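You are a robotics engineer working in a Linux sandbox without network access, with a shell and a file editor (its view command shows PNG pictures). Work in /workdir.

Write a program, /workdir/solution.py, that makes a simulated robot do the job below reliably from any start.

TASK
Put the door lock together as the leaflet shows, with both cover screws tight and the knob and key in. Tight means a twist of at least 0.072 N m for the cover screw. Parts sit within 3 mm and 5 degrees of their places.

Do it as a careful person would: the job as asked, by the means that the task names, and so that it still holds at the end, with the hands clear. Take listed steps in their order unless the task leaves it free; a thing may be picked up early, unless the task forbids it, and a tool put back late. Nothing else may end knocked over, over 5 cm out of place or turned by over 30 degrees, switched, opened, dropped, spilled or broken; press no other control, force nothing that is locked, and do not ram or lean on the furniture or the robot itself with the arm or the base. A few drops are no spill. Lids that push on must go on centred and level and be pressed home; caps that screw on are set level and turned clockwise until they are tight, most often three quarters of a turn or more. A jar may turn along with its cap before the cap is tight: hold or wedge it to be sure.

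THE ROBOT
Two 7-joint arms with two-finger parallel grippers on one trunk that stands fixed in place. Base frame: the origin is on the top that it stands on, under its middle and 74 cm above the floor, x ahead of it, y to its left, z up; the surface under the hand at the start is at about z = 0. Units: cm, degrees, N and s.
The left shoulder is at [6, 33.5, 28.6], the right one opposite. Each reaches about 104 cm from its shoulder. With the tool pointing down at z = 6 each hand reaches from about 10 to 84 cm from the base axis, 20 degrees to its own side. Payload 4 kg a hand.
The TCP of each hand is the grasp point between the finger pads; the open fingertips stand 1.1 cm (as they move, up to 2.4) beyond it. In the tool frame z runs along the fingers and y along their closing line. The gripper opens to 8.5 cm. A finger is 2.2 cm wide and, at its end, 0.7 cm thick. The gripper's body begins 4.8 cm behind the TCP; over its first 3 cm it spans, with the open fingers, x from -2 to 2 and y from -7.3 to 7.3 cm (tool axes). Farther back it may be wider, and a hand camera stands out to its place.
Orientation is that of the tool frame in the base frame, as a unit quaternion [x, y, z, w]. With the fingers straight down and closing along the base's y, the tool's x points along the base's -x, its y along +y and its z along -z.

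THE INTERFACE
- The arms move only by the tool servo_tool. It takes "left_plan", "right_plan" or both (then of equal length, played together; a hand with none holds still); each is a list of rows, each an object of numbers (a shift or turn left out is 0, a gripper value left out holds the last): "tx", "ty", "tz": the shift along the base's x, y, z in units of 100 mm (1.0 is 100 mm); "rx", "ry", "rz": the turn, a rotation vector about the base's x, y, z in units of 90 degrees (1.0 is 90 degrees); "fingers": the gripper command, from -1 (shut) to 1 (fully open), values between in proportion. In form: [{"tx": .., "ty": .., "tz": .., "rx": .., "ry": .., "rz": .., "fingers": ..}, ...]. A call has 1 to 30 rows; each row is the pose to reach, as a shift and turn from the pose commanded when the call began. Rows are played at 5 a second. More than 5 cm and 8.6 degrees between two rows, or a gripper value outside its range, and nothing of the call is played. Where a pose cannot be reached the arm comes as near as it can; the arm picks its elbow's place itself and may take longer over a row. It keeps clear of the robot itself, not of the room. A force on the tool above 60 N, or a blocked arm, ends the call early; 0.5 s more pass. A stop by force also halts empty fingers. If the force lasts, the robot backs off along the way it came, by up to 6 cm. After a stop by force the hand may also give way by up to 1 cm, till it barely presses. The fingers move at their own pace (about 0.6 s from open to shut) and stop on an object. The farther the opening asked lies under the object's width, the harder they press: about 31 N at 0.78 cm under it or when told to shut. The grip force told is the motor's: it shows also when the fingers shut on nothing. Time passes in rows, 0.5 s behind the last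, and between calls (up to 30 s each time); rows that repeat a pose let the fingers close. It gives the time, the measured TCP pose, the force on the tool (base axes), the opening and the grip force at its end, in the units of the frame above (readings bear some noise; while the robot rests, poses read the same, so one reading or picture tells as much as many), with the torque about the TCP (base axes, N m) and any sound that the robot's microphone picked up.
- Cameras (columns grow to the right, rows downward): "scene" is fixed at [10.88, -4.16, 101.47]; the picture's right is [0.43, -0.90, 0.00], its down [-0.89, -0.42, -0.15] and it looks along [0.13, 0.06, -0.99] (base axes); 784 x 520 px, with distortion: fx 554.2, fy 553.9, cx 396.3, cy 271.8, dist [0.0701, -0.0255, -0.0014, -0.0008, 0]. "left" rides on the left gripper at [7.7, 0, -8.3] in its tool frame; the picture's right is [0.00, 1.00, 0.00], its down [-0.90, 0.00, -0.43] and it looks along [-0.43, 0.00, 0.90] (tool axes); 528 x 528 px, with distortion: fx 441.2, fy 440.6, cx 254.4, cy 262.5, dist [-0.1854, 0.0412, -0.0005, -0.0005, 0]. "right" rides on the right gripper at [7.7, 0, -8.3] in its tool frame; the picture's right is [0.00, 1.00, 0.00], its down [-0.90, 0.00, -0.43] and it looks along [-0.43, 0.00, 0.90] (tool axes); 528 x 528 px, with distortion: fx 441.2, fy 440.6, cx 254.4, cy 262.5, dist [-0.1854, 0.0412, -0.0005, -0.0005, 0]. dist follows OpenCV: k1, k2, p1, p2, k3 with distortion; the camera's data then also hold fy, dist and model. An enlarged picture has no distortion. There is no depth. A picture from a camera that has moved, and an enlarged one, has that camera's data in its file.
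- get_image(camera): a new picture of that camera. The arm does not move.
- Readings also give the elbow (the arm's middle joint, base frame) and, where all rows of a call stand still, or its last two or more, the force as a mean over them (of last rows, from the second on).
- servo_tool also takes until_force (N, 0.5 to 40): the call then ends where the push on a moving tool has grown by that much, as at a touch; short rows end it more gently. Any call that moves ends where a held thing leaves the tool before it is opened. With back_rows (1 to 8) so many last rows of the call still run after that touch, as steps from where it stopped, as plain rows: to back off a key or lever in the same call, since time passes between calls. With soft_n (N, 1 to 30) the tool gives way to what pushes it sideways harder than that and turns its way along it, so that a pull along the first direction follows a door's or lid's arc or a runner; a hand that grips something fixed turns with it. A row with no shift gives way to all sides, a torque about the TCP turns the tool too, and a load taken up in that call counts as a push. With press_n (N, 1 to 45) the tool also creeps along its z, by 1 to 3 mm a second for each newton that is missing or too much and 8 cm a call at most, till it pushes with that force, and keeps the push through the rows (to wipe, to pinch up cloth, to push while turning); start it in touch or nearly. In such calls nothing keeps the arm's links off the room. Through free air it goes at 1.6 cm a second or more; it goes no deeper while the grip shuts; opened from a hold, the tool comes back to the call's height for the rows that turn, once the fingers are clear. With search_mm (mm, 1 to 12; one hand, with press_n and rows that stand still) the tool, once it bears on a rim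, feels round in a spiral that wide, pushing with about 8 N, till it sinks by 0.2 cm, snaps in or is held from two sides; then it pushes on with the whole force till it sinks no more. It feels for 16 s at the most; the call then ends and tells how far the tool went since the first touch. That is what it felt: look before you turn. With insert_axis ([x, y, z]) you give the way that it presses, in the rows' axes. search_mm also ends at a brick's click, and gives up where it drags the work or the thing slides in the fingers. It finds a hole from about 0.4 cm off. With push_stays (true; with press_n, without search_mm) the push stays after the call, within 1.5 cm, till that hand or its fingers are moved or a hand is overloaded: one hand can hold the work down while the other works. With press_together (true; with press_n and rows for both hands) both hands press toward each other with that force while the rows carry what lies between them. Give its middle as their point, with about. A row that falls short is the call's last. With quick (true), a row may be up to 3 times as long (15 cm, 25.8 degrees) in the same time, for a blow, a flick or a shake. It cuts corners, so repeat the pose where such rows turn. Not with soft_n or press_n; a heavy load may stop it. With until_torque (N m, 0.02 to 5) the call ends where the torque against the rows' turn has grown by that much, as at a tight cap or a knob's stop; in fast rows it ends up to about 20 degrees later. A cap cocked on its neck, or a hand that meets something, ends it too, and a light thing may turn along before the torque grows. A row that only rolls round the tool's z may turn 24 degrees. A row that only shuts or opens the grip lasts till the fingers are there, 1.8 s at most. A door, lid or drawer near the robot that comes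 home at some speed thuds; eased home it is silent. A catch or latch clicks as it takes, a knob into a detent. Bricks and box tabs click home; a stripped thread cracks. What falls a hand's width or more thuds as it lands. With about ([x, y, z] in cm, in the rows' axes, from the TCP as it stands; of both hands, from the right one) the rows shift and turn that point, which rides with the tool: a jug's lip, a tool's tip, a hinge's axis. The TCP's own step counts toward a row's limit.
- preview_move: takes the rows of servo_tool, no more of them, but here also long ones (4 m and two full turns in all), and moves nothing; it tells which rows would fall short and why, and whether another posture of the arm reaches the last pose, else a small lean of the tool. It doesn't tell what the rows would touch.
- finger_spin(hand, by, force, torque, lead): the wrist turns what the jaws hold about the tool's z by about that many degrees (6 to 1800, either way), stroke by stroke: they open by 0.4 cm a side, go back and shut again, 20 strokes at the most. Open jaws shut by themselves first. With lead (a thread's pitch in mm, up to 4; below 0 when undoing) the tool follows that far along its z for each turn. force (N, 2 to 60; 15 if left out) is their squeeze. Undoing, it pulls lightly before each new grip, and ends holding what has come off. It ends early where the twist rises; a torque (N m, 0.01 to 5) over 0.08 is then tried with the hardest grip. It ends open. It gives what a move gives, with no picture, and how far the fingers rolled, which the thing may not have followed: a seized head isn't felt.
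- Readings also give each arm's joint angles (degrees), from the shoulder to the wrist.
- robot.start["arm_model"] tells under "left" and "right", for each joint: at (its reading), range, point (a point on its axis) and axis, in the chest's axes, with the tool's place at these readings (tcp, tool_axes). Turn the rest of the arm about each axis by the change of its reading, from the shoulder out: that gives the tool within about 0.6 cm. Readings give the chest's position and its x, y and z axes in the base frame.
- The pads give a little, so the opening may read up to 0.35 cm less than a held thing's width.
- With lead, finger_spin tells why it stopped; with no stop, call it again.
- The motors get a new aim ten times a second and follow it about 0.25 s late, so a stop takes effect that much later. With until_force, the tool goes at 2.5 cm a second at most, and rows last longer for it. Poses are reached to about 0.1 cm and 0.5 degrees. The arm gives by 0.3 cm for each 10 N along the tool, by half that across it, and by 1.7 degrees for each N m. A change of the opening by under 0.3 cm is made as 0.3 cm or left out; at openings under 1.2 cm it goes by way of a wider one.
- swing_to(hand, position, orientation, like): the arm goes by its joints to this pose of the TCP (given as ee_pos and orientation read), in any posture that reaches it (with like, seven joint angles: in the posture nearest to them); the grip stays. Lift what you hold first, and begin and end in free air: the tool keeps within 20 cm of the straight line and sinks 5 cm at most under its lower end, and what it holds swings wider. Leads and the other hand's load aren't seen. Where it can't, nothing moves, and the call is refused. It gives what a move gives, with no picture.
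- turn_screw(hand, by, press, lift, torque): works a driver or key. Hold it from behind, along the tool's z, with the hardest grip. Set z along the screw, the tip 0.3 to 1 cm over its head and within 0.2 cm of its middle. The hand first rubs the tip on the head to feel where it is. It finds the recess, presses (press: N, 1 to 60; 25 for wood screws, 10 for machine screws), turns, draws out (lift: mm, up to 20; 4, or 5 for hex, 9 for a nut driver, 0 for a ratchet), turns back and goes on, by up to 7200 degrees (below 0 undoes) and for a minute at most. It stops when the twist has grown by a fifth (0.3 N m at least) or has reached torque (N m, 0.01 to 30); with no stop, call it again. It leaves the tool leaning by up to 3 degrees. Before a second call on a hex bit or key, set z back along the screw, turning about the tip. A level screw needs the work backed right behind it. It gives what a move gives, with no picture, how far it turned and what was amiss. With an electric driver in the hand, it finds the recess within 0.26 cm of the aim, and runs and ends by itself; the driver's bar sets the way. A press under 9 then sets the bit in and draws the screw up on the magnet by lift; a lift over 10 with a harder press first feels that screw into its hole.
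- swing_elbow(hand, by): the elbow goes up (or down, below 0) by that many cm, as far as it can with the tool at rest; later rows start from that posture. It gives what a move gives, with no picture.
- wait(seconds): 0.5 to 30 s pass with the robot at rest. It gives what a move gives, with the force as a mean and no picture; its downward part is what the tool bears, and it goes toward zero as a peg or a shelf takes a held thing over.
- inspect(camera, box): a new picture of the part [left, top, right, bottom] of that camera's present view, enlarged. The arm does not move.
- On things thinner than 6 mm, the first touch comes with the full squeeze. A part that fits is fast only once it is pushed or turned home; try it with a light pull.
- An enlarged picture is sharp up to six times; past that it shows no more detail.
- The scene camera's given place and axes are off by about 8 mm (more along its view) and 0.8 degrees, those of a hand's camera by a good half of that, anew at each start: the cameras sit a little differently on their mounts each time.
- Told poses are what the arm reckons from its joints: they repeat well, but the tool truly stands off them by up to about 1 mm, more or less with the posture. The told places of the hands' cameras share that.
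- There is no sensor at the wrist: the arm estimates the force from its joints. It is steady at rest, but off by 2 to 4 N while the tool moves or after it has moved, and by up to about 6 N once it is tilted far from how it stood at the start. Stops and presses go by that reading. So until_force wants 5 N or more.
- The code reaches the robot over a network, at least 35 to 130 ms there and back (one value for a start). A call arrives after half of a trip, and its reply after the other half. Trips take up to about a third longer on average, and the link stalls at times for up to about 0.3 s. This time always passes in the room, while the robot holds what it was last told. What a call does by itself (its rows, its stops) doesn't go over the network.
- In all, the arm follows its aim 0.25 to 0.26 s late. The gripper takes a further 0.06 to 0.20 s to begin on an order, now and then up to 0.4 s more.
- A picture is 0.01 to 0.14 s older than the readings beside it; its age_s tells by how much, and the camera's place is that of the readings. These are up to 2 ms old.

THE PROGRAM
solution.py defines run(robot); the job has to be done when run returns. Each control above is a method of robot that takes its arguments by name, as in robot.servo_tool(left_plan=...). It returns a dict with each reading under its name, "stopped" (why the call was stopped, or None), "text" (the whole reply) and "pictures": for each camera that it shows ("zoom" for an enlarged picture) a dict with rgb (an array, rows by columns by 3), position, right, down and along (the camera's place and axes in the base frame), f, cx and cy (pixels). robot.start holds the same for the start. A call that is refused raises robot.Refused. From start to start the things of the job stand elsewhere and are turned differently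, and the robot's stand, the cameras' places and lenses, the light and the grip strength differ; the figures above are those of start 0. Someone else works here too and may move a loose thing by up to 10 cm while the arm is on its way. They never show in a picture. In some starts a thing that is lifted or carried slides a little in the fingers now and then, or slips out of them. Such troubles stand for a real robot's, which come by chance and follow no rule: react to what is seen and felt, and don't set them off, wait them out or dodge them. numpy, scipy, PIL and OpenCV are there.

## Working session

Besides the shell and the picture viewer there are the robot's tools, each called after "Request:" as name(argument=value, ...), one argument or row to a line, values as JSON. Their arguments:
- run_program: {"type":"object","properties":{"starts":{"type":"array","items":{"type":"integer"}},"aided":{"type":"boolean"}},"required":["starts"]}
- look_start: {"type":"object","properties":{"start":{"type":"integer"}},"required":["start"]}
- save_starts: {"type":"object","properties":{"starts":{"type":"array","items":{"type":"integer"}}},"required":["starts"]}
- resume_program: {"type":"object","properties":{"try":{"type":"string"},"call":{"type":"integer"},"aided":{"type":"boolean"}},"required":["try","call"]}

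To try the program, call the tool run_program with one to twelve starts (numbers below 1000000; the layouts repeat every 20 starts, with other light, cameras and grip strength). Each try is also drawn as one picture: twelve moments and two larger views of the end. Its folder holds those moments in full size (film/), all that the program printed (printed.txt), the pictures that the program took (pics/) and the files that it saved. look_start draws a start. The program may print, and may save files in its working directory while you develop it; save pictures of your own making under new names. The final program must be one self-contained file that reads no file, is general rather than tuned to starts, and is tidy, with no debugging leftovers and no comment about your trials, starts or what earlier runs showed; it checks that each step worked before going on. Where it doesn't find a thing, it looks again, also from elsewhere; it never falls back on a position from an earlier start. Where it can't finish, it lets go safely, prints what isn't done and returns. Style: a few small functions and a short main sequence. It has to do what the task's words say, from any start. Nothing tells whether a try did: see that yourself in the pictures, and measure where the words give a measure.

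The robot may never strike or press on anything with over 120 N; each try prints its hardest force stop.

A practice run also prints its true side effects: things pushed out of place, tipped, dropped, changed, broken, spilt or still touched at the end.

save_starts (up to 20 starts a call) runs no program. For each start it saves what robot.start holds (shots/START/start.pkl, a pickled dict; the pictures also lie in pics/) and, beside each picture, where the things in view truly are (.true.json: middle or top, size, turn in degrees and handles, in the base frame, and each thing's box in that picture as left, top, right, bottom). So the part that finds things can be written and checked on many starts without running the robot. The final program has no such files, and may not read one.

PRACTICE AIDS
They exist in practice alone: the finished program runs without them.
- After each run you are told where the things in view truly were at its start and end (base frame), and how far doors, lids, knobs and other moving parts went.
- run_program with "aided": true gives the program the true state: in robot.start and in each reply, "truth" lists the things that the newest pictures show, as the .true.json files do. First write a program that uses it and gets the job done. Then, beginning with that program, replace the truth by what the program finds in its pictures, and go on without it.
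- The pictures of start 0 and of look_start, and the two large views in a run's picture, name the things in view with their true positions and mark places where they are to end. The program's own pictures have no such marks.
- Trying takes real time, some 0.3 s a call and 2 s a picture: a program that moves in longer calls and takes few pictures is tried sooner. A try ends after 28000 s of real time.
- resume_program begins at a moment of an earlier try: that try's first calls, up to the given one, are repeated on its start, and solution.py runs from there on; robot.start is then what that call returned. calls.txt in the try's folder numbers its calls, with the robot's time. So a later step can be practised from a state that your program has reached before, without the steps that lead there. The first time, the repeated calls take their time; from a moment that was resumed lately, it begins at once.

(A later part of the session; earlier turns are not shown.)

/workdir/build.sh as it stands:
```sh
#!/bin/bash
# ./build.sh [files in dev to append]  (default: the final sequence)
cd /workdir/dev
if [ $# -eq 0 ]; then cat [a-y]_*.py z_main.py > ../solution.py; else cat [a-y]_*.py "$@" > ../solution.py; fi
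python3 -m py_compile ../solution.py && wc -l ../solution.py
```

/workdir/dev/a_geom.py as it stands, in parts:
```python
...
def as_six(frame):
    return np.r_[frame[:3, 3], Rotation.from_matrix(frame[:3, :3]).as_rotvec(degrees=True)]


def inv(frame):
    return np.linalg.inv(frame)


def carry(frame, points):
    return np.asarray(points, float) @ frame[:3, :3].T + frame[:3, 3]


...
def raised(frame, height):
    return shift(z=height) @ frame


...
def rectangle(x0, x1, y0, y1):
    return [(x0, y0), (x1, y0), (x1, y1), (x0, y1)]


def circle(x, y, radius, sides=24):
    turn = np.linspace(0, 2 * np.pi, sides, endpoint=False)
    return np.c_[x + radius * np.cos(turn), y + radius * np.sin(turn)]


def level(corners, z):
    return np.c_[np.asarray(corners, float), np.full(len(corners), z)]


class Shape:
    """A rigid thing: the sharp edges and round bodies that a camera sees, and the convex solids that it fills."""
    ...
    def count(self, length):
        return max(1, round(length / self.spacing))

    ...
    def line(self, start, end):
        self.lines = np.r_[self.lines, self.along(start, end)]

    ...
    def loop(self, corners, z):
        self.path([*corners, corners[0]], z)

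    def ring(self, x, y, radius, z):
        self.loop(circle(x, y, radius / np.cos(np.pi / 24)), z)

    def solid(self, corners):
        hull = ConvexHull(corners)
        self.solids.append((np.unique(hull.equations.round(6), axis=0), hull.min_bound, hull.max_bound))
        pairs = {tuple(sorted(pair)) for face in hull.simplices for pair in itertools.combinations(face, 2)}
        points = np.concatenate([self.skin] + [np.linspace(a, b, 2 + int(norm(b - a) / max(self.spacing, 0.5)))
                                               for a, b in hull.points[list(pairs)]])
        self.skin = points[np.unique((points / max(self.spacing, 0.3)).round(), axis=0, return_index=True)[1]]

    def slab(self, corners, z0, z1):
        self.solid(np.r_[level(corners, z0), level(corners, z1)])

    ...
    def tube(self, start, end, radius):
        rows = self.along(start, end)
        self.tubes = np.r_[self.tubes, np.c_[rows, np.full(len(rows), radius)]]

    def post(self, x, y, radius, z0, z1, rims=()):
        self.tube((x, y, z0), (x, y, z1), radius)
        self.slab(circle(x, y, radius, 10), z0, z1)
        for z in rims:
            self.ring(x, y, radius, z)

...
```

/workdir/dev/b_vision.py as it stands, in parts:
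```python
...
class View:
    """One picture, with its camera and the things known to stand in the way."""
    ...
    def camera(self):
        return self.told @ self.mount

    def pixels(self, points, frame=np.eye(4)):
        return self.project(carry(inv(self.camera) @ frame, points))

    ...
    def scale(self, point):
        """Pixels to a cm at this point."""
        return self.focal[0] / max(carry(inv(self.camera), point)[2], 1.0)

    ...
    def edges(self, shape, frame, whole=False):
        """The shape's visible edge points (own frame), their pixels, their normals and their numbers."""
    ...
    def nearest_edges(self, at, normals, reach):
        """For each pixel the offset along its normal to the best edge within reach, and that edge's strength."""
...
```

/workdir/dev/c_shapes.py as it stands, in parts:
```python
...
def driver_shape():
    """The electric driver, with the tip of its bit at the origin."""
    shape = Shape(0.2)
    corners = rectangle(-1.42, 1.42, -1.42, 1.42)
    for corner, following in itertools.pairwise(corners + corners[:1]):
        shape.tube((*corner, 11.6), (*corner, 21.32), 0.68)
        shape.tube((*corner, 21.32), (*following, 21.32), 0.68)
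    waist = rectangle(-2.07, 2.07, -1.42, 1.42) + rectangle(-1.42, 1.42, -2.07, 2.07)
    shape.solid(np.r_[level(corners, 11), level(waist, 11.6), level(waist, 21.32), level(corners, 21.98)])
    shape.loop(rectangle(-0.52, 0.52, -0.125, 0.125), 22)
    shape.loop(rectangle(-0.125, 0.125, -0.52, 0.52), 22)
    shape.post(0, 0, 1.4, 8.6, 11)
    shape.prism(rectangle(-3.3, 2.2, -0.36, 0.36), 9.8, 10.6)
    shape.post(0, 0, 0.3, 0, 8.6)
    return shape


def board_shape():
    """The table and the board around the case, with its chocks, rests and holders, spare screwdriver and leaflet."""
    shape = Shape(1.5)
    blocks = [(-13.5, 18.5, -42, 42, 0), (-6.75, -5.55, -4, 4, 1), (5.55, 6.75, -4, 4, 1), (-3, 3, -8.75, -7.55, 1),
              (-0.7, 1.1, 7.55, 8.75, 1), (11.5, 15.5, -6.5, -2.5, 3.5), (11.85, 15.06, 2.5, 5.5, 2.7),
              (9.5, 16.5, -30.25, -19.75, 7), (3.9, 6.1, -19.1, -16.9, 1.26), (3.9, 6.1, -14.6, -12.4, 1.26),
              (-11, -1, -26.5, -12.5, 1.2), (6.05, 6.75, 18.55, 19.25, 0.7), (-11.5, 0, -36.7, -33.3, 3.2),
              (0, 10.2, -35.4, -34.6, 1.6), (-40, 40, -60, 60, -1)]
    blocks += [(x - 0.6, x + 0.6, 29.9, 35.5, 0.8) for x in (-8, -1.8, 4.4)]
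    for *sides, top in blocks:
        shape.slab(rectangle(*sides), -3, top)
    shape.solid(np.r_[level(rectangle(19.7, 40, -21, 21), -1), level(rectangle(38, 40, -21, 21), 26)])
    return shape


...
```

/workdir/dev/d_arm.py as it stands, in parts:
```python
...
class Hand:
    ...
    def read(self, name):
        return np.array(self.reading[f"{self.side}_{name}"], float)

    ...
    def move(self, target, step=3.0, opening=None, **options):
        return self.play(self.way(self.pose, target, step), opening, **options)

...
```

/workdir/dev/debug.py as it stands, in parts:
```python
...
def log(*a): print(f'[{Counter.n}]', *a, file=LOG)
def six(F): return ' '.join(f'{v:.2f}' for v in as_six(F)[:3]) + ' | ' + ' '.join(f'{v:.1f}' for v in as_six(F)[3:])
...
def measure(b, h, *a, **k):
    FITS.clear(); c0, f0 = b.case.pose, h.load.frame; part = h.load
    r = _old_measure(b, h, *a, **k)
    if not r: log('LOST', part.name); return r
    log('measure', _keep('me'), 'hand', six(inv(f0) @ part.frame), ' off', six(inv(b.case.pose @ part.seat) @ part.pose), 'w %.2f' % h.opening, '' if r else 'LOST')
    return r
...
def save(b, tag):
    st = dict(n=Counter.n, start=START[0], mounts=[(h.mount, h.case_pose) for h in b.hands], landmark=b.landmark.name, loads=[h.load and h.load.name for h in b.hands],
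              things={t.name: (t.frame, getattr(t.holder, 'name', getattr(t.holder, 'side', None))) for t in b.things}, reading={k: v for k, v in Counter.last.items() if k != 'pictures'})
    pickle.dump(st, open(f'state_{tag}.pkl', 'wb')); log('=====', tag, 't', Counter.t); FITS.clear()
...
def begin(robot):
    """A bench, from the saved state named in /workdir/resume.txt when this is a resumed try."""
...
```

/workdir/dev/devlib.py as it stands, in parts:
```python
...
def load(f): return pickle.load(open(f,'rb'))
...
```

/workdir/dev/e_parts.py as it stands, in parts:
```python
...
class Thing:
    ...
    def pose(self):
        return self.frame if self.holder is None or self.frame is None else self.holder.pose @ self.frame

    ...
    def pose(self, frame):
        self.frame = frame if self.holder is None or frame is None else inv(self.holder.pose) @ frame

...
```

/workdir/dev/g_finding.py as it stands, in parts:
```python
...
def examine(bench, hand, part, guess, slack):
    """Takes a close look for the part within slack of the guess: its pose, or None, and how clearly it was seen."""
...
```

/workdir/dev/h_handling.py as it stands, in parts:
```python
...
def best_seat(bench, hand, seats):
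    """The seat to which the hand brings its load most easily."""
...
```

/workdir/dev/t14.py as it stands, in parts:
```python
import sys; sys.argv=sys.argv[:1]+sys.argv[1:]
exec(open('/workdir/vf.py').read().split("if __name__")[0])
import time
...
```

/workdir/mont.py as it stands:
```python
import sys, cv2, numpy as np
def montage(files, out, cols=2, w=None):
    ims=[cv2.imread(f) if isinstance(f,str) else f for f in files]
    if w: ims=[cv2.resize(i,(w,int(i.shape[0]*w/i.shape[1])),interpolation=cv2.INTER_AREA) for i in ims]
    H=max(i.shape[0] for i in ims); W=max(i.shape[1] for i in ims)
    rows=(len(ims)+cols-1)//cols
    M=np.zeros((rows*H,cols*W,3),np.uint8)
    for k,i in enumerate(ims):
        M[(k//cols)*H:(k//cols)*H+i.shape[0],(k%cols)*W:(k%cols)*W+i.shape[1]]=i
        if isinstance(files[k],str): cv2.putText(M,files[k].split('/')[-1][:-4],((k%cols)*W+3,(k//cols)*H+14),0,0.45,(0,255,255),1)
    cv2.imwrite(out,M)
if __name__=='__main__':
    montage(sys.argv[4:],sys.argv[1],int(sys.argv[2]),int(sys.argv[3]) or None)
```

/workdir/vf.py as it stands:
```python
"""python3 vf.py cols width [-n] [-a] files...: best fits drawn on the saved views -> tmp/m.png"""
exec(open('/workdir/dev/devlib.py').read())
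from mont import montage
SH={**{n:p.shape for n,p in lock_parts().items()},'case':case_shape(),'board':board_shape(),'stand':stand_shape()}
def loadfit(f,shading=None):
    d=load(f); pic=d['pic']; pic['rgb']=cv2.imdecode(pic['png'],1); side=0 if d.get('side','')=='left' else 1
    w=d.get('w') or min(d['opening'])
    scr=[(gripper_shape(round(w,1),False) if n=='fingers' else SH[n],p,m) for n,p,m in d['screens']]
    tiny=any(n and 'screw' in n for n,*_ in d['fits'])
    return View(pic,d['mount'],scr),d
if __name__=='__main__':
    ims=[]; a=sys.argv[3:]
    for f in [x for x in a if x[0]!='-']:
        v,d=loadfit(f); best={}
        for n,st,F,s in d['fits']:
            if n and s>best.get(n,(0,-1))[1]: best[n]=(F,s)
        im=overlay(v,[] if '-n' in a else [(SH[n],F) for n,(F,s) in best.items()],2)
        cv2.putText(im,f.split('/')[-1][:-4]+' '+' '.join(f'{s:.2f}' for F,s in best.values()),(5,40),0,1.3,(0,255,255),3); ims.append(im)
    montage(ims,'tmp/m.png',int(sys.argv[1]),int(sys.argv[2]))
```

View /workdir/tmp/m.png

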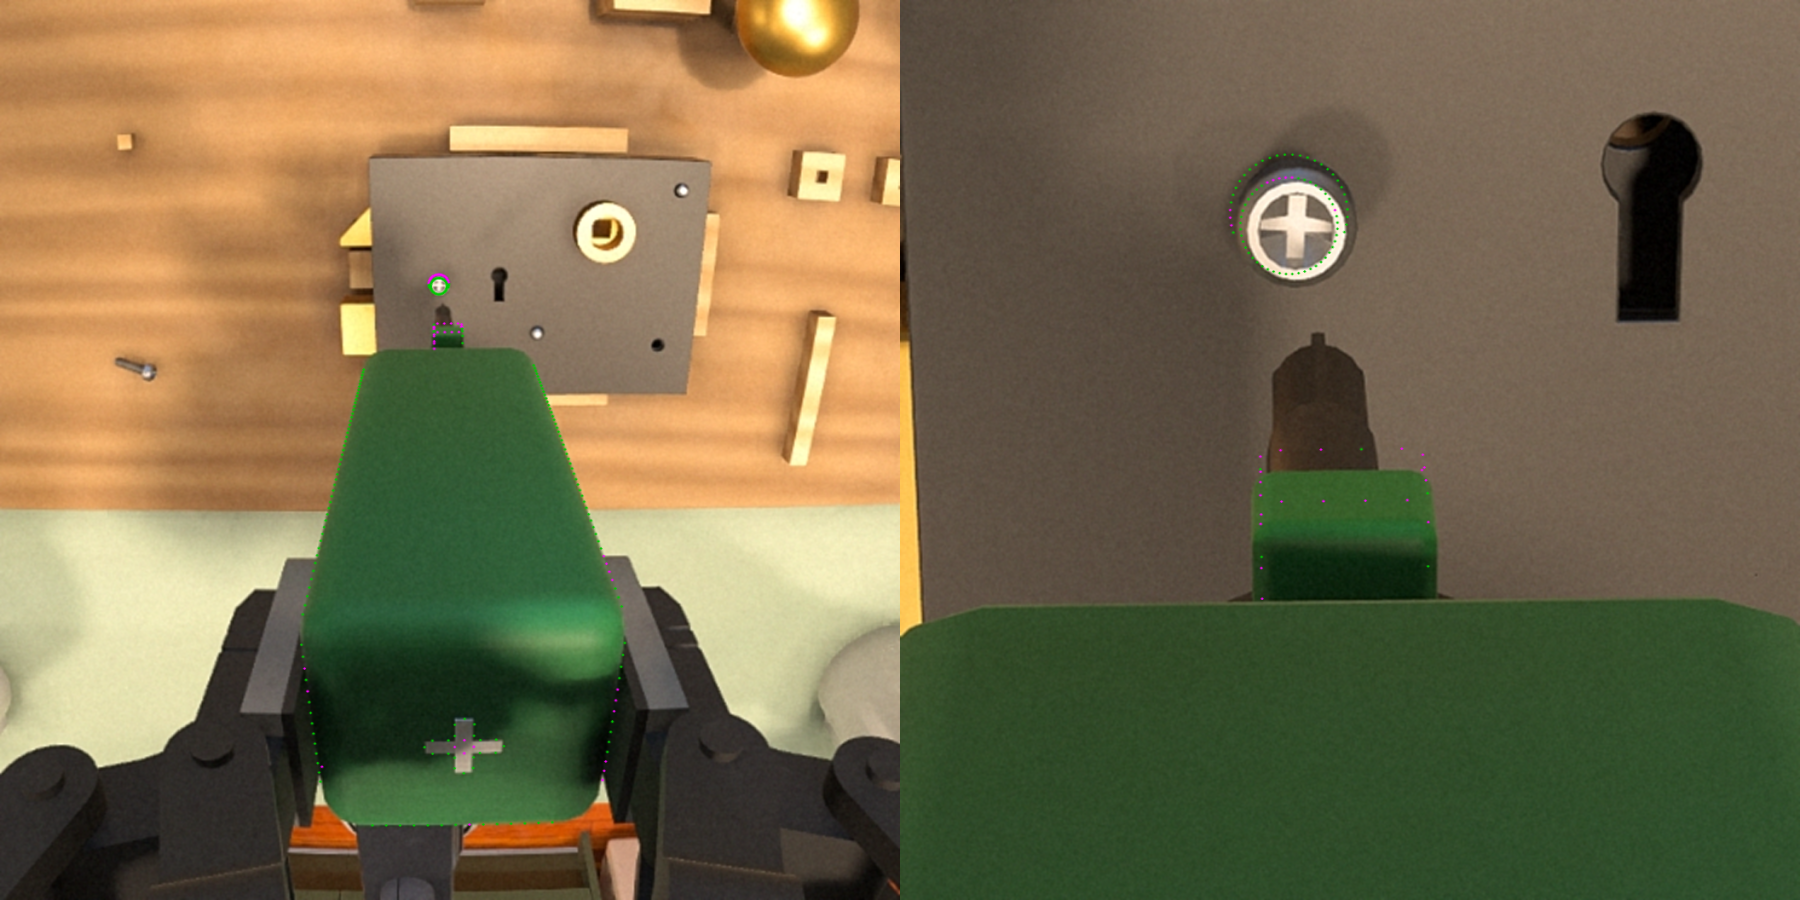

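```bash
cd /workdir && cat > dev/t18.py <<'EOF'
exec(open('/workdir/vf.py').read().split("if __name__")[0])
def scan(v,F,make,vals):
    out=[]
    for z in vals:
        s=Shape(0.05); make(s,z); p,at,n,_=v.edges(s,F)
        if not len(p): continue
        keep=at[:,1]<at[:,1].min()+0.1*v.scale(F[:3,3])+6
        o,w=v.nearest_edges(at[keep],n[keep],3); out.append((np.mean(w*np.exp(-o**2/.5)),z))
    return np.round(max(out),2)
V=[]
for f in ['018_start6/fits/377','018_start6/fits/381','019_start6/fits/387','019_start6/fits/389','019_start6/fits/396']:
    v,d=loadfit(glob.glob(f'runs/{f}*0.pkl')[0]); v.screens=[]; F=d['fits'][0][2]
    V.append((f,v,F,d['case']))
d=load('runs/019_start6/tip.pkl'); V.append(('tip',View(d['pic'],d['mount']),d['F'],d['case']))
for f,v,F,c in V:
    sg=np.sign(carry(inv(F),v.camera[:3,3])[0])
    print(f,sg,as_six(inv(c)@F).round(2),'body',scan(v,F,lambda s,z:s.tube((sg*1.42,-1.2,z),(sg*1.42,1.2,z),.68),np.arange(10.5,13,.02)),
      'bar',scan(v,F,lambda s,x:s.line((sg*x,-.3,9.8),(sg*x,.3,9.8)),np.arange(2.0,3.4,.01)),
      'bit',scan(v,F,lambda s,z:s.ring(0,0,.3,z),np.arange(-.6,2,.02)) if f=='tip' else '')
f,v,F,c=V[-1]; print(v.pixels(np.array([(0,0,0),(.3,0,0),(0,0,1),(0,.3,0)]),F)*900/v.size[0])
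EOF
python3 dev/t18.py
```

```text
018_start6/fits/377 -1.0 [ 12.98 -24.93   0.72  -0.24   0.04 179.78] body [ 0.76 11.82] bar [0.81 2.1 ] bit 
018_start6/fits/381 1.0 [ 12.99 -24.89   0.67  -0.32   0.07 179.66] body [ 0.8  11.98] bar [0.86 3.05] bit 
019_start6/fits/387 1.0 [ 13.   -24.95   0.7   -0.03  -0.15  -0.17] body [ 0.76 11.8 ] bar [0.85 2.09] bit 
019_start6/fits/389 1.0 [ 13.04 -24.95   0.69  -0.03  -0.15  -0.15] body [ 0.75 11.86] bar [0.83 2.08] bit 
019_start6/fits/396 1.0 [-0.05  4.38  7.15  0.22  0.21  0.34] body [ 0.59 11.78] bar [0.53 2.12] bit 
tip 1.0 [-0.05  4.38  7.15  0.22  0.21  0.34] body [ 0.46 11.84] bar [0.46 2.1 ] bit [0.61 0.6 ]
[[415.97360629 365.23511818]
 [415.68723218 320.8309104 ]
 [417.90586361 405.22078553]
 [371.03032744 365.75714978]]
```

```bash
cd /workdir && python3 - <<'EOF'
def sub(f, a, b, n=1):
    s=open(f).read(); assert s.count(a)>=1, (f,a); open(f,'w').write(s.replace(a,b) if n==0 else s.replace(a,b,n))
s=open('dev/c_shapes.py').read()
a=s.index('    for corner, following in itertools.pairwise(corners + corners[:1]):\n        shape.tube((*corner, 11.6)'); b=s.index('def board_shape')
s=s[:a]+'''    for corner, following in itertools.pairwise(corners + corners[:1]):
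        shape.tube((*corner, 11.85), (*corner, 21.32), 0.68)
        for z in (11.85, 21.32):
            shape.tube((*corner, z), (*following, z), 0.68)
    waist = rectangle(-2.07, 2.07, -1.42, 1.42) + rectangle(-1.42, 1.42, -2.07, 2.07)
    shape.solid(np.r_[level(corners, 11.25), level(waist, 11.85), level(waist, 21.32), level(corners, 21.98)])
    shape.loop(rectangle(-0.52, 0.52, -0.125, 0.125), 22)
    shape.loop(rectangle(-0.125, 0.125, -0.52, 0.52), 22)
    shape.post(0, 0, 1.4, 8.6, 11.2)
    shape.loop(rectangle(-3.05, 2.1, -0.39, 0.39), 9.8)
    shape.slab(rectangle(-3.05, 2.1, -0.39, 0.39), 9.8, 10.6)
    shape.post(0, 0, 0.3, 0.6, 8.6, rims=[0.6])
    shape.slab(circle(0, 0, 0.1, 4), 0, 0.6)
    return shape


'''+s[b:]
open('dev/c_shapes.py','w').write(s)
EOF
cat > dev/exp9.py <<'EOF'

def run(robot):
    b, done = begin(robot)
    s, d = b.parts['screw 1'], b.parts['driver']; h = d.holder
    seats = [pose((0, 4.5, 3.4), yaw) for yaw in range(0, 360, 20)]
    measure(b, h)
    seat = best_seat(b, h, [raised(x, 1) for x in seats])
    h.move(raised(b.case.pose @ seat @ inv(d.frame), 0.5), step=1)
    measure(b, h)
    h.move(raised(b.case.pose @ seat @ inv(d.frame), -0.4), step=0.5)
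    log('tip', six(inv(b.case.pose) @ d.pose))
    h.reading = h.robot.turn_screw(hand=h.side, by=3600, press=10, torque=0.12)
    log(h.reading['text']); log('tip', six(inv(b.case.pose) @ d.pose), [k for k in h.reading if not k.startswith(('left', 'right'))])
    measure(b, h)
    h.move(raised(h.pose, 3), step=1)
    measure(b, h)
    examine(b, h, s, s.pose, .3)
    save(b, 'driven')
EOF
./build.sh debug.py exp9.py; echo /workdir/runs/019_start6/state_over.pkl > resume.txt; tail -1 runs/019_start6/calls.txt
```

```text
1363 ../solution.py
460 698.0 s get_image
```

```bash
cd /workdir && ls && ls dev && wc -l dev/*.py && cat build.sh && cat resume.txt
```

```text
__pycache__
build.sh
dev
mont.py
pics
pk.py
rect.py
resume.txt
runs
shots
solution.py
start0
tmp
vf.py
a_geom.py
b_vision.py
c_shapes.py
cal1.py
cal2.py
d_arm.py
debug.py
devlib.py
dimfit.py
dims.py
e_parts.py
exp1.py
exp2.py
exp3.py
exp4.py
exp5.py
exp6.py
exp7.py
exp8.py
exp9.py
f_bench.py
fb.py
fit1.py
fit2.py
fit3.py
fit4.py
g_finding.py
h_handling.py
k1.py
lib0.py
ov1.py
t1.py
t10.py
t11.py
t12.py
t13.py
t14.py
t15.py
t16.py
t17.py
t18.py
t2.py
t3.py
t4.py
t5.py
t6.py
t7.py
t8.py
t9.py
   193 dev/a_geom.py
   210 dev/b_vision.py
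   166 dev/c_shapes.py
    17 dev/cal1.py
    31 dev/cal2.py
   173 dev/d_arm.py
    90 dev/debug.py
    89 dev/devlib.py
    28 dev/dimfit.py
    50 dev/dims.py
   104 dev/e_parts.py
    23 dev/exp1.py
    22 dev/exp2.py
    38 dev/exp3.py
    18 dev/exp4.py
    27 dev/exp5.py
    15 dev/exp6.py
    20 dev/exp7.py
    21 dev/exp8.py
    18 dev/exp9.py
    83 dev/f_bench.py
    11 dev/fb.py
    30 dev/fit1.py
    22 dev/fit2.py
    29 dev/fit3.py
    13 dev/fit4.py
   131 dev/g_finding.py
   195 dev/h_handling.py
    15 dev/k1.py
    42 dev/lib0.py
    17 dev/ov1.py
    10 dev/t1.py
    25 dev/t10.py
    25 dev/t11.py
     6 dev/t12.py
    17 dev/t13.py
    16 dev/t14.py
    18 dev/t15.py
    10 dev/t16.py
     8 dev/t17.py
    20 dev/t18.py
    25 dev/t2.py
    34 dev/t3.py
    16 dev/t4.py
    49 dev/t5.py
    12 dev/t6.py
    12 dev/t7.py
    28 dev/t8.py
    16 dev/t9.py
  2288 total
#!/bin/bash
# ./build.sh [files in dev to append]  (default: the final sequence)
cd /workdir/dev
if [ $# -eq 0 ]; then cat [a-y]_*.py z_main.py > ../solution.py; else cat [a-y]_*.py "$@" > ../solution.py; fi
python3 -m py_compile ../solution.py && wc -l ../solution.py
/workdir/runs/019_start6/state_over.pkl
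```

```bash
cd /workdir && cat dev/a_geom.py dev/b_vision.py
```

```text
import contextlib
import functools
import itertools

import cv2
import numpy as np
from scipy.optimize import least_squares
from scipy.spatial import ConvexHull
from scipy.spatial.transform import Rotation


# ---------------------------------------------------------------- poses (4 x 4, cm and degrees)

def pose(at=(0, 0, 0), yaw=0.0, pitch=0.0, roll=0.0):
    angles = np.radians([yaw, pitch, roll])
    (cy, cp, cr), (sy, sp, sr) = np.cos(angles), np.sin(angles)
    return np.array([[cy * cp, cy * sp * sr - sy * cr, cy * sp * cr + sy * sr, at[0]],
                     [sy * cp, sy * sp * sr + cy * cr, sy * sp * cr - cy * sr, at[1]],
                     [-sp, cp * sr, cp * cr, at[2]], [0, 0, 0, 1]])


def shift(x=0.0, y=0.0, z=0.0):
    out = np.eye(4)
    out[:3, 3] = x, y, z
    return out


def motion(six):
    """The pose made of a shift and a rotation vector."""
    out = shift(*six[:3])
    out[:3, :3] = cv2.Rodrigues(np.radians(np.asarray(six[3:6], float)))[0]
    return out


def as_six(frame):
    return np.r_[frame[:3, 3], Rotation.from_matrix(frame[:3, :3]).as_rotvec(degrees=True)]


def inv(frame):
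    return np.linalg.inv(frame)


def carry(frame, points):
    return np.asarray(points, float) @ frame[:3, :3].T + frame[:3, 3]


def heading(vector):
    return np.degrees(np.arctan2(vector[1], vector[0]))


def raised(frame, height):
    return shift(z=height) @ frame


def tilt_of(frame):
    return np.degrees(np.arccos(np.clip(frame[2, 2], -1, 1)))


def wrap(angle, period=360.0):
    return (angle + period / 2) % period - period / 2


def norm(vector):
    return np.linalg.norm(vector, axis=-1)


# ---------------------------------------------------------------- shapes

def rectangle(x0, x1, y0, y1):
    return [(x0, y0), (x1, y0), (x1, y1), (x0, y1)]


def circle(x, y, radius, sides=24):
    turn = np.linspace(0, 2 * np.pi, sides, endpoint=False)
    return np.c_[x + radius * np.cos(turn), y + radius * np.sin(turn)]


def level(corners, z):
    return np.c_[np.asarray(corners, float), np.full(len(corners), z)]


class Shape:
    """A rigid thing: the sharp edges and round bodies that a camera sees, and the convex solids that it fills."""

    def __init__(self, spacing):
        self.spacing = spacing
        self.lines, self.tubes = np.zeros((0, 6)), np.zeros((0, 7))
        self.balls, self.solids, self.skin = [], [], np.zeros((0, 3))

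    @property
    def middle(self):
        return (self.skin.min(axis=0) + self.skin.max(axis=0)) / 2

    @property
    def radius(self):
        return norm(self.skin - self.middle).max()

    def count(self, length):
        return max(1, round(length / self.spacing))

    def along(self, start, end):
        """Rows of a point and the direction, spread evenly from start to end."""
        start, way = np.array(start, float), np.subtract(end, start)
        n = self.count(norm(way))
        return np.c_[start + np.outer((np.arange(n) + 0.5) / n, way), np.tile(way / norm(way), (n, 1))]

    def line(self, start, end):
        self.lines = np.r_[self.lines, self.along(start, end)]

    def path(self, corners, z):
        for start, end in itertools.pairwise(level(corners, z)):
            self.line(start, end)

    def loop(self, corners, z):
        self.path([*corners, corners[0]], z)

    def ring(self, x, y, radius, z):
        self.loop(circle(x, y, radius / np.cos(np.pi / 24)), z)

    def solid(self, corners):
        hull = ConvexHull(corners)
        self.solids.append((np.unique(hull.equations.round(6), axis=0), hull.min_bound, hull.max_bound))
        pairs = {tuple(sorted(pair)) for face in hull.simplices for pair in itertools.combinations(face, 2)}
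        points = np.concatenate([self.skin] + [np.linspace(a, b, 2 + int(norm(b - a) / max(self.spacing, 0.5)))
                                               for a, b in hull.points[list(pairs)]])
        self.skin = points[np.unique((points / max(self.spacing, 0.3)).round(), axis=0, return_index=True)[1]]

    def slab(self, corners, z0, z1):
        self.solid(np.r_[level(corners, z0), level(corners, z1)])

    def prism(self, corners, z0, z1, solid=True):
        self.loop(corners, z0)
        self.loop(corners, z1)
        for x, y in corners:
            self.line((x, y, z0), (x, y, z1))
        if solid:
            self.slab(corners, z0, z1)

    def tube(self, start, end, radius):
        rows = self.along(start, end)
        self.tubes = np.r_[self.tubes, np.c_[rows, np.full(len(rows), radius)]]

    def post(self, x, y, radius, z0, z1, rims=()):
        self.tube((x, y, z0), (x, y, z1), radius)
        self.slab(circle(x, y, radius, 10), z0, z1)
        for z in rims:
            self.ring(x, y, radius, z)

    def ball(self, centre, radii):
        self.balls.append((np.array(centre, float), np.array(radii, float)))
        rings = [level(circle(0, 0, np.cos(up), 10), np.sin(up)) for up in np.radians([-75, -35, 0, 35, 75])]
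        self.solid(centre + np.concatenate(rings) * radii)

    def all_edges(self, eye):
        """Points and directions of the sharp edges and of the round bodies' outlines from an eye, hidden or not."""
        rows = [self.lines]
        centre, axis, radius = self.tubes[:, :3], self.tubes[:, 3:6], self.tubes[:, 6:]
        side = np.cross(axis, eye - centre)
        far = np.maximum(norm(side)[:, None], radius)
        for sign in (-1, 1):
            out = radius / far * np.cross(side, axis) + sign * np.sqrt(1 - (radius / far) ** 2) * side
            rows.append(np.c_[centre + radius / far * out, axis])
        for centre, radii in self.balls:
            toward = (eye - centre) / radii
            first = np.cross(toward, (0.6, 0.8, 0.0))
            axes = np.array([first, np.cross(toward, first)])
            axes *= np.sqrt(1 - norm(toward) ** -2) / norm(axes)[:, None]
            rim = circle(0, 0, 1, 100)
            rows.append(np.c_[centre + radii * (toward / (toward @ toward) + rim @ axes),
                              (rim[:, ::-1] * (-1, 1)) @ axes * radii / radii.max()])
        rows = np.concatenate(rows)
        return rows[:, :3], rows[:, 3:]

    def solids_near(self, points, margin):
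        low, high = points.min(axis=0, initial=1e6) - margin, points.max(axis=0, initial=-1e6) + margin
        return [planes for planes, start, end in self.solids if (start < high).all() and (end > low).all()]

    def hides(self, points, eye, margin=-0.015):
        """Which of the points lie behind one of the solids."""
        hidden = np.zeros(len(points), bool)
        for planes in self.solids_near(np.r_[points, [eye]], margin):
            outside = points @ planes[:, :3].T + planes[:, 3] - margin
            rate = (eye - points) @ planes[:, :3].T
            cut = -outside / np.where(np.abs(rate) < 1e-9, 1e-9, rate)
            enter = np.where(rate < -1e-9, cut, 0).max(axis=1)
            leave = np.where(rate >= -1e-9, cut, 1).min(axis=1)
            hidden |= np.maximum(enter, 0) < np.minimum(leave, 1)
        return hidden

    def distance(self, points, limit):
        """How near the points come to the solids, told up to the limit."""
        return min([limit] + [(points @ planes[:, :3].T + planes[:, 3]).max(axis=1).min()
                              for planes in self.solids_near(points, limit)])


# ---------------------------------------------------------------- seeing

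class View:
    """One picture, with its camera and the things known to stand in the way."""

    def __init__(self, picture, mount=np.eye(4), screens=()):
        self.picture, self.mount, self.screens = picture, mount, list(screens)
        self.told = np.eye(4)
        self.told[:3] = np.c_[picture["right"], picture["down"], picture["along"], picture["position"]]
        self.focal = np.array([picture["f"], picture.get("fy", picture["f"])])
        self.centre = np.array([picture["cx"], picture["cy"]])
        self.lens = picture.get("dist")
        self.rgb = picture["rgb"]
        self.size = np.array(self.rgb.shape[1::-1])
        smooth = cv2.GaussianBlur(self.rgb.astype(np.float32), (0, 0), 0.9)
        self.slopes = [cv2.Sobel(smooth, cv2.CV_32F, *d, ksize=3, scale=1 / 8) for d in ((1, 0), (0, 1))]
        self.noise = float(np.median(norm(self.slopes[0])))
        self.by_direction = None

    @property
    def camera(self):
        return self.told @ self.mount

    def pixels(self, points, frame=np.eye(4)):
        return self.project(carry(inv(self.camera) @ frame, points))

    def project(self, points):
        flat = points[..., :2] / np.maximum(points[..., 2:], 0.1)
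        if self.lens is not None:
            k1, k2, p1, p2, _ = self.lens
            x, y = flat[..., 0], flat[..., 1]
            r2 = np.minimum(x * x + y * y, 1.2)
            grow = 1 + k1 * r2 + k2 * r2 * r2
            flat = np.stack([x * grow + 2 * p1 * x * y + p2 * (r2 + 2 * x * x),
                             y * grow + 2 * p2 * x * y + p1 * (r2 + 2 * y * y)], axis=-1)
        return flat * self.focal + self.centre

    def scale(self, point):
        """Pixels to a cm at this point."""
        return self.focal[0] / max(carry(inv(self.camera), point)[2], 1.0)

    def shows(self, pixels, border=3):
        return ((pixels > border) & (pixels < self.size - 1 - border)).all(axis=-1)

    def unscreened(self, points, shape):
        """The numbers of those points (base frame) of a shape that no other thing hides."""
        keep, eye = np.arange(len(points)), self.camera[:3, 3]
        for screen, place, margin in self.screens:
            if screen is not shape:
                keep = keep[~screen.hides(carry(inv(place), points[keep]), carry(inv(place), eye), margin)]
        return keep

    def edges(self, shape, frame, whole=False):
        """The shape's visible edge points (own frame), their pixels, their normals and their numbers."""
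        eye = carry(inv(frame), self.camera[:3, 3])
        points, tangents = shape.all_edges(eye)
        at = self.pixels(points, frame)
        along = self.pixels(points + 0.01 * tangents, frame) - at
        keep = np.flatnonzero((whole | self.shows(at)) & (norm(along) > 0.003 * self.scale(frame[:3, 3])))
        keep = keep[~shape.hides(points[keep], eye)]
        if not whole:
            keep = keep[self.unscreened(carry(frame, points[keep]), shape)]
        along = along[keep] / norm(along[keep])[:, None]
        return points[keep], at[keep], np.c_[-along[:, 1], along[:, 0]], keep

    def strength(self, slope):
        slope = np.maximum(slope - 1.5 * self.noise, 0)
        return slope / (slope + 4.0)

    def nearest_edges(self, at, normals, reach):
        """For each pixel the offset along its normal to the best edge within reach, and that edge's strength."""
        if not len(at):
            return np.zeros(0), np.zeros(0)
        offsets = np.arange(-np.ceil(reach) - 1, np.ceil(reach) + 1.1, 0.5)
        grid = (at[:, None] + offsets[:, None] * normals[:, None]).astype(np.float32)
        gx, gy = (cv2.remap(g, grid, None, cv2.INTER_CUBIC) for g in self.slopes)
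        nx, ny = normals[:, 0, None, None], normals[:, 1, None, None]
        across, along = norm(gx * nx + gy * ny), norm(gy * nx - gx * ny)
        left, middle, right = across[:, :-2], across[:, 1:-1], across[:, 2:]
        worth = self.strength(middle - 1.5 * along[:, 1:-1]) * (middle >= left) * (middle > right)
        best = (worth * np.exp(-1.5 * (offsets[1:-1] / reach) ** 2)).argmax(axis=1)
        left, middle, right, worth = (a[np.arange(len(at)), best] for a in (left, middle, right, worth))
        fine = np.clip(0.25 * (right - left) / np.maximum(2 * middle - left - right, 1e-6), -0.25, 0.25)
        return offsets[1 + best] + fine, worth

    def direction_maps(self):
        """Edge strength in each of twelve directions."""
        if self.by_direction is None:
            gx, gy = self.slopes
            xx, xy, yy = (gx * gx).sum(2), (gx * gy).sum(2), (gy * gy).sum(2)
            double = np.arctan2(2 * xy, xx - yy)
            strength = self.strength(np.sqrt(np.hypot(xx - yy, 2 * xy)))
            self.by_direction = [strength * np.exp(4 * (np.cos(double - k * np.pi / 6) - 1)).astype(np.float32)
                                 for k in range(12)]
        return self.by_direction


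def balance(normals):
    """Weights for edge points that keep the most common direction from outvoting the others."""
    double = (normals @ (1, 1j)) ** 2
    weights = np.exp(3 * np.outer(double, double[::len(double) // 60 + 1].conj()).real).sum(axis=1) ** -0.6
    return weights / weights.sum()


def level_grid(middle, cells, cell):
    steps = cell * np.arange(-cells, cells + 1)
    return np.stack(np.broadcast_arrays(middle[0] + steps[:, None], middle[1] + steps, middle[2]), axis=-1)


def edge_scores(shape, view, frames, cells, cell):
    """How well the picture's edges fit the shape at each of the frames, for each level shift."""
    middle, eye = carry(frames[0], shape.middle), view.camera[:3, 3]
    outlines = [view.edges(shape, frame, whole=cells * cell > 3) for frame in frames]
    scores = np.zeros((len(frames), 2 * cells + 1, 2 * cells + 1), np.float32)
    if min(len(points) for points, *_ in outlines) < 8:
        return scores
    middle[2], patterns = np.median(carry(frames[0], outlines[0][0])[:, 2]), []
    for frame, (points, _, normals, _) in zip(frames, outlines):
        some = np.linspace(0, len(points) - 1, min(len(points), 120)).astype(int)
        rays = carry(frame, points[some]) - eye
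        flat = (eye - middle + rays * (middle[2] - eye[2]) / rays[:, 2:])[:, :2]
        patterns.append(((flat / cell).round().astype(int), normals[some]))
    rim = max(np.abs(spots).max() for spots, _ in patterns)
    grid = view.pixels(level_grid(middle, cells + rim, cell)).astype(np.float32)
    spread = np.ones((2 * round(0.6 * cell * view.scale(middle)) + 1,) * 2, np.uint8)
    maps = np.array([cv2.remap(cv2.dilate(m, spread), grid, None, cv2.INTER_LINEAR) for m in view.direction_maps()])
    maps -= 0.8 * maps.mean(axis=0)
    for score, (spots, normals) in zip(scores, patterns):
        ways = (heading(normals.T) / 15).round().astype(int) % 12
        for (i, j), way, weight in zip(spots + rim, ways, np.float32(balance(normals))):
            score += weight * maps[way, i:i + len(score), j:j + len(score)]
    return scores


def colour_scores(shape, view, frames, cells, cell):
    """How well a small steel shape stands out from the ground at each of the frames, for each level shift."""
    middle, eye, rim = carry(frames[0], shape.middle), view.camera[:3, 3], int((shape.radius + 0.6) / cell)
    pixels, patch = view.pixels(level_grid(middle, cells + rim, cell)), level_grid(middle, rim, cell)
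    sharp = cv2.blur(view.rgb, (max(1, round(cell * view.scale(middle))) | 1,) * 2)
    rgb = cv2.remap(sharp, pixels.astype(np.float32), None, cv2.INTER_LINEAR, borderMode=cv2.BORDER_REPLICATE)
    light = rgb.mean(axis=2, keepdims=True) + 15
    tint = np.uint8(np.dstack([rgb / light * 100, 8 * np.log(light)]).clip(0, 255))
    odd = norm(np.float32(tint) - cv2.medianBlur(tint, round(2 / cell) | 1)) ** 2
    grey = np.clip((60 - (np.float32(tint[..., 0]) - tint[..., 2])) / 25, 0, 1)
    odd, scores = grey * odd / (odd + 60), []
    for frame in frames:
        inside, close, around = (shape.hides(carry(inv(frame), patch.reshape(-1, 3)), carry(inv(frame), eye), margin)
                                 .reshape(patch.shape[:2]) for margin in (-0.03, 0.1, 0.5))
        ring = around & ~close
        scores.append(cv2.filter2D(odd, -1, np.float32(inside / inside.sum() - 1.3 * ring / ring.sum())))
    return (np.array(scores) * view.shows(pixels))[:, rim:-rim, rim:-rim]


def search(shape, view, start, radius, turns, cell, count=1, scoring=edge_scores):
    """The best places of a shape when it is shifted level from start and turned about its middle: (score, pose)."""
    middle, cells = carry(start, shape.middle), int(np.ceil(radius / cell))
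    frames = [pose(middle, turn) @ shift(*-middle) @ start for turn in turns]
    scores, found, gap = scoring(shape, view, frames, cells, cell), [], round(1 / cell)
    for _ in range(count):
        k, i, j = np.unravel_index(scores.argmax(), scores.shape)
        found.append((scores[k, i, j], shift(cell * (i - cells), cell * (j - cells)) @ frames[k]))
        scores[:, max(0, i - gap):i + gap + 1, max(0, j - gap):j + gap + 1] = -1
    return found


def refine(shape, view, frame, doubt, reach=0.2, pivot=None):
    """Moves a shape onto the edges in the picture; doubt is the spread to expect of its shift and turn about the
    pivot. Returns the pose and the share of the visible edges that it meets."""
    pivot = shift(*carry(frame, shape.middle)) if pivot is None else pivot
    from_pivot, values, doubt = inv(pivot) @ frame, np.zeros(6), np.array(doubt, float)
    scale = view.scale(pivot[:3, 3])
    for span in np.maximum(np.geomspace(reach, 0.03, 9) * scale, 1.5):
        frame, *nudged = (pivot @ motion(values + nudge) @ from_pivot for nudge in 1e-3 * np.eye(7, 6, -1))
        points, at, normals, _ = view.edges(shape, frame)
        if len(points) < 12:
            return frame, 0.0
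        offsets, worth = view.nearest_edges(at, normals, span)
        rates = 1e3 * np.array([((view.pixels(points, other) - at) * normals).sum(axis=1) for other in nudged])
        weights = balance(normals)
        pull = rates * 60 * weights * worth / (1 + (offsets / (0.35 * span)) ** 2) ** 2 / (0.33 * span) ** 2
        values += np.linalg.solve(pull @ rates.T + np.diag(doubt ** -2), pull @ offsets - values / doubt ** 2)
    met = (worth > 0.2) & (np.abs(offsets) < max(0.04 * scale, 1.0))
    return pivot @ motion(values) @ from_pivot, weights[met].sum() * min(1, len(points) / max(25, 0.12 * len(shape.lines)))


def best_fit(fits):
    return max(fits, key=lambda fit: fit[1])


def locate(shape, view, starts, radius, turns, doubt):
    """Searches around each of the starts and refines what it finds: the best pose and its share."""
    found = [search(shape, view, start, radius, turns, 0.1)[0][1] for start in starts]
    return best_fit(refine(shape, view, frame, doubt) for frame in found)


def rock(shape, view, fit, doubt):
    """Tries to better a poor fit with the shape tipped each way, and nearer to or farther from the camera."""
    for size in (1.0, 0.5):
        frame, share = fit
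        if not 0.25 < share < 0.75:
            break
        middle = carry(frame, shape.middle)
        ray = (middle - view.camera[:3, 3]) / norm(middle - view.camera[:3, 3])
        starts = [shift(*(middle + size * depth * ray)) @ motion([0, 0, 0, *(size * tip @ frame[:3, :2].T)])
                  @ shift(*-middle) @ frame
                  for depth, tip in itertools.product((-0.8, 0, 0.8), 12 * np.r_[np.eye(2), -np.eye(2), [(0, 0)]])]
        fit = best_fit([fit, locate(shape, view, starts, 0.8, [0], doubt)])
    return fit
```

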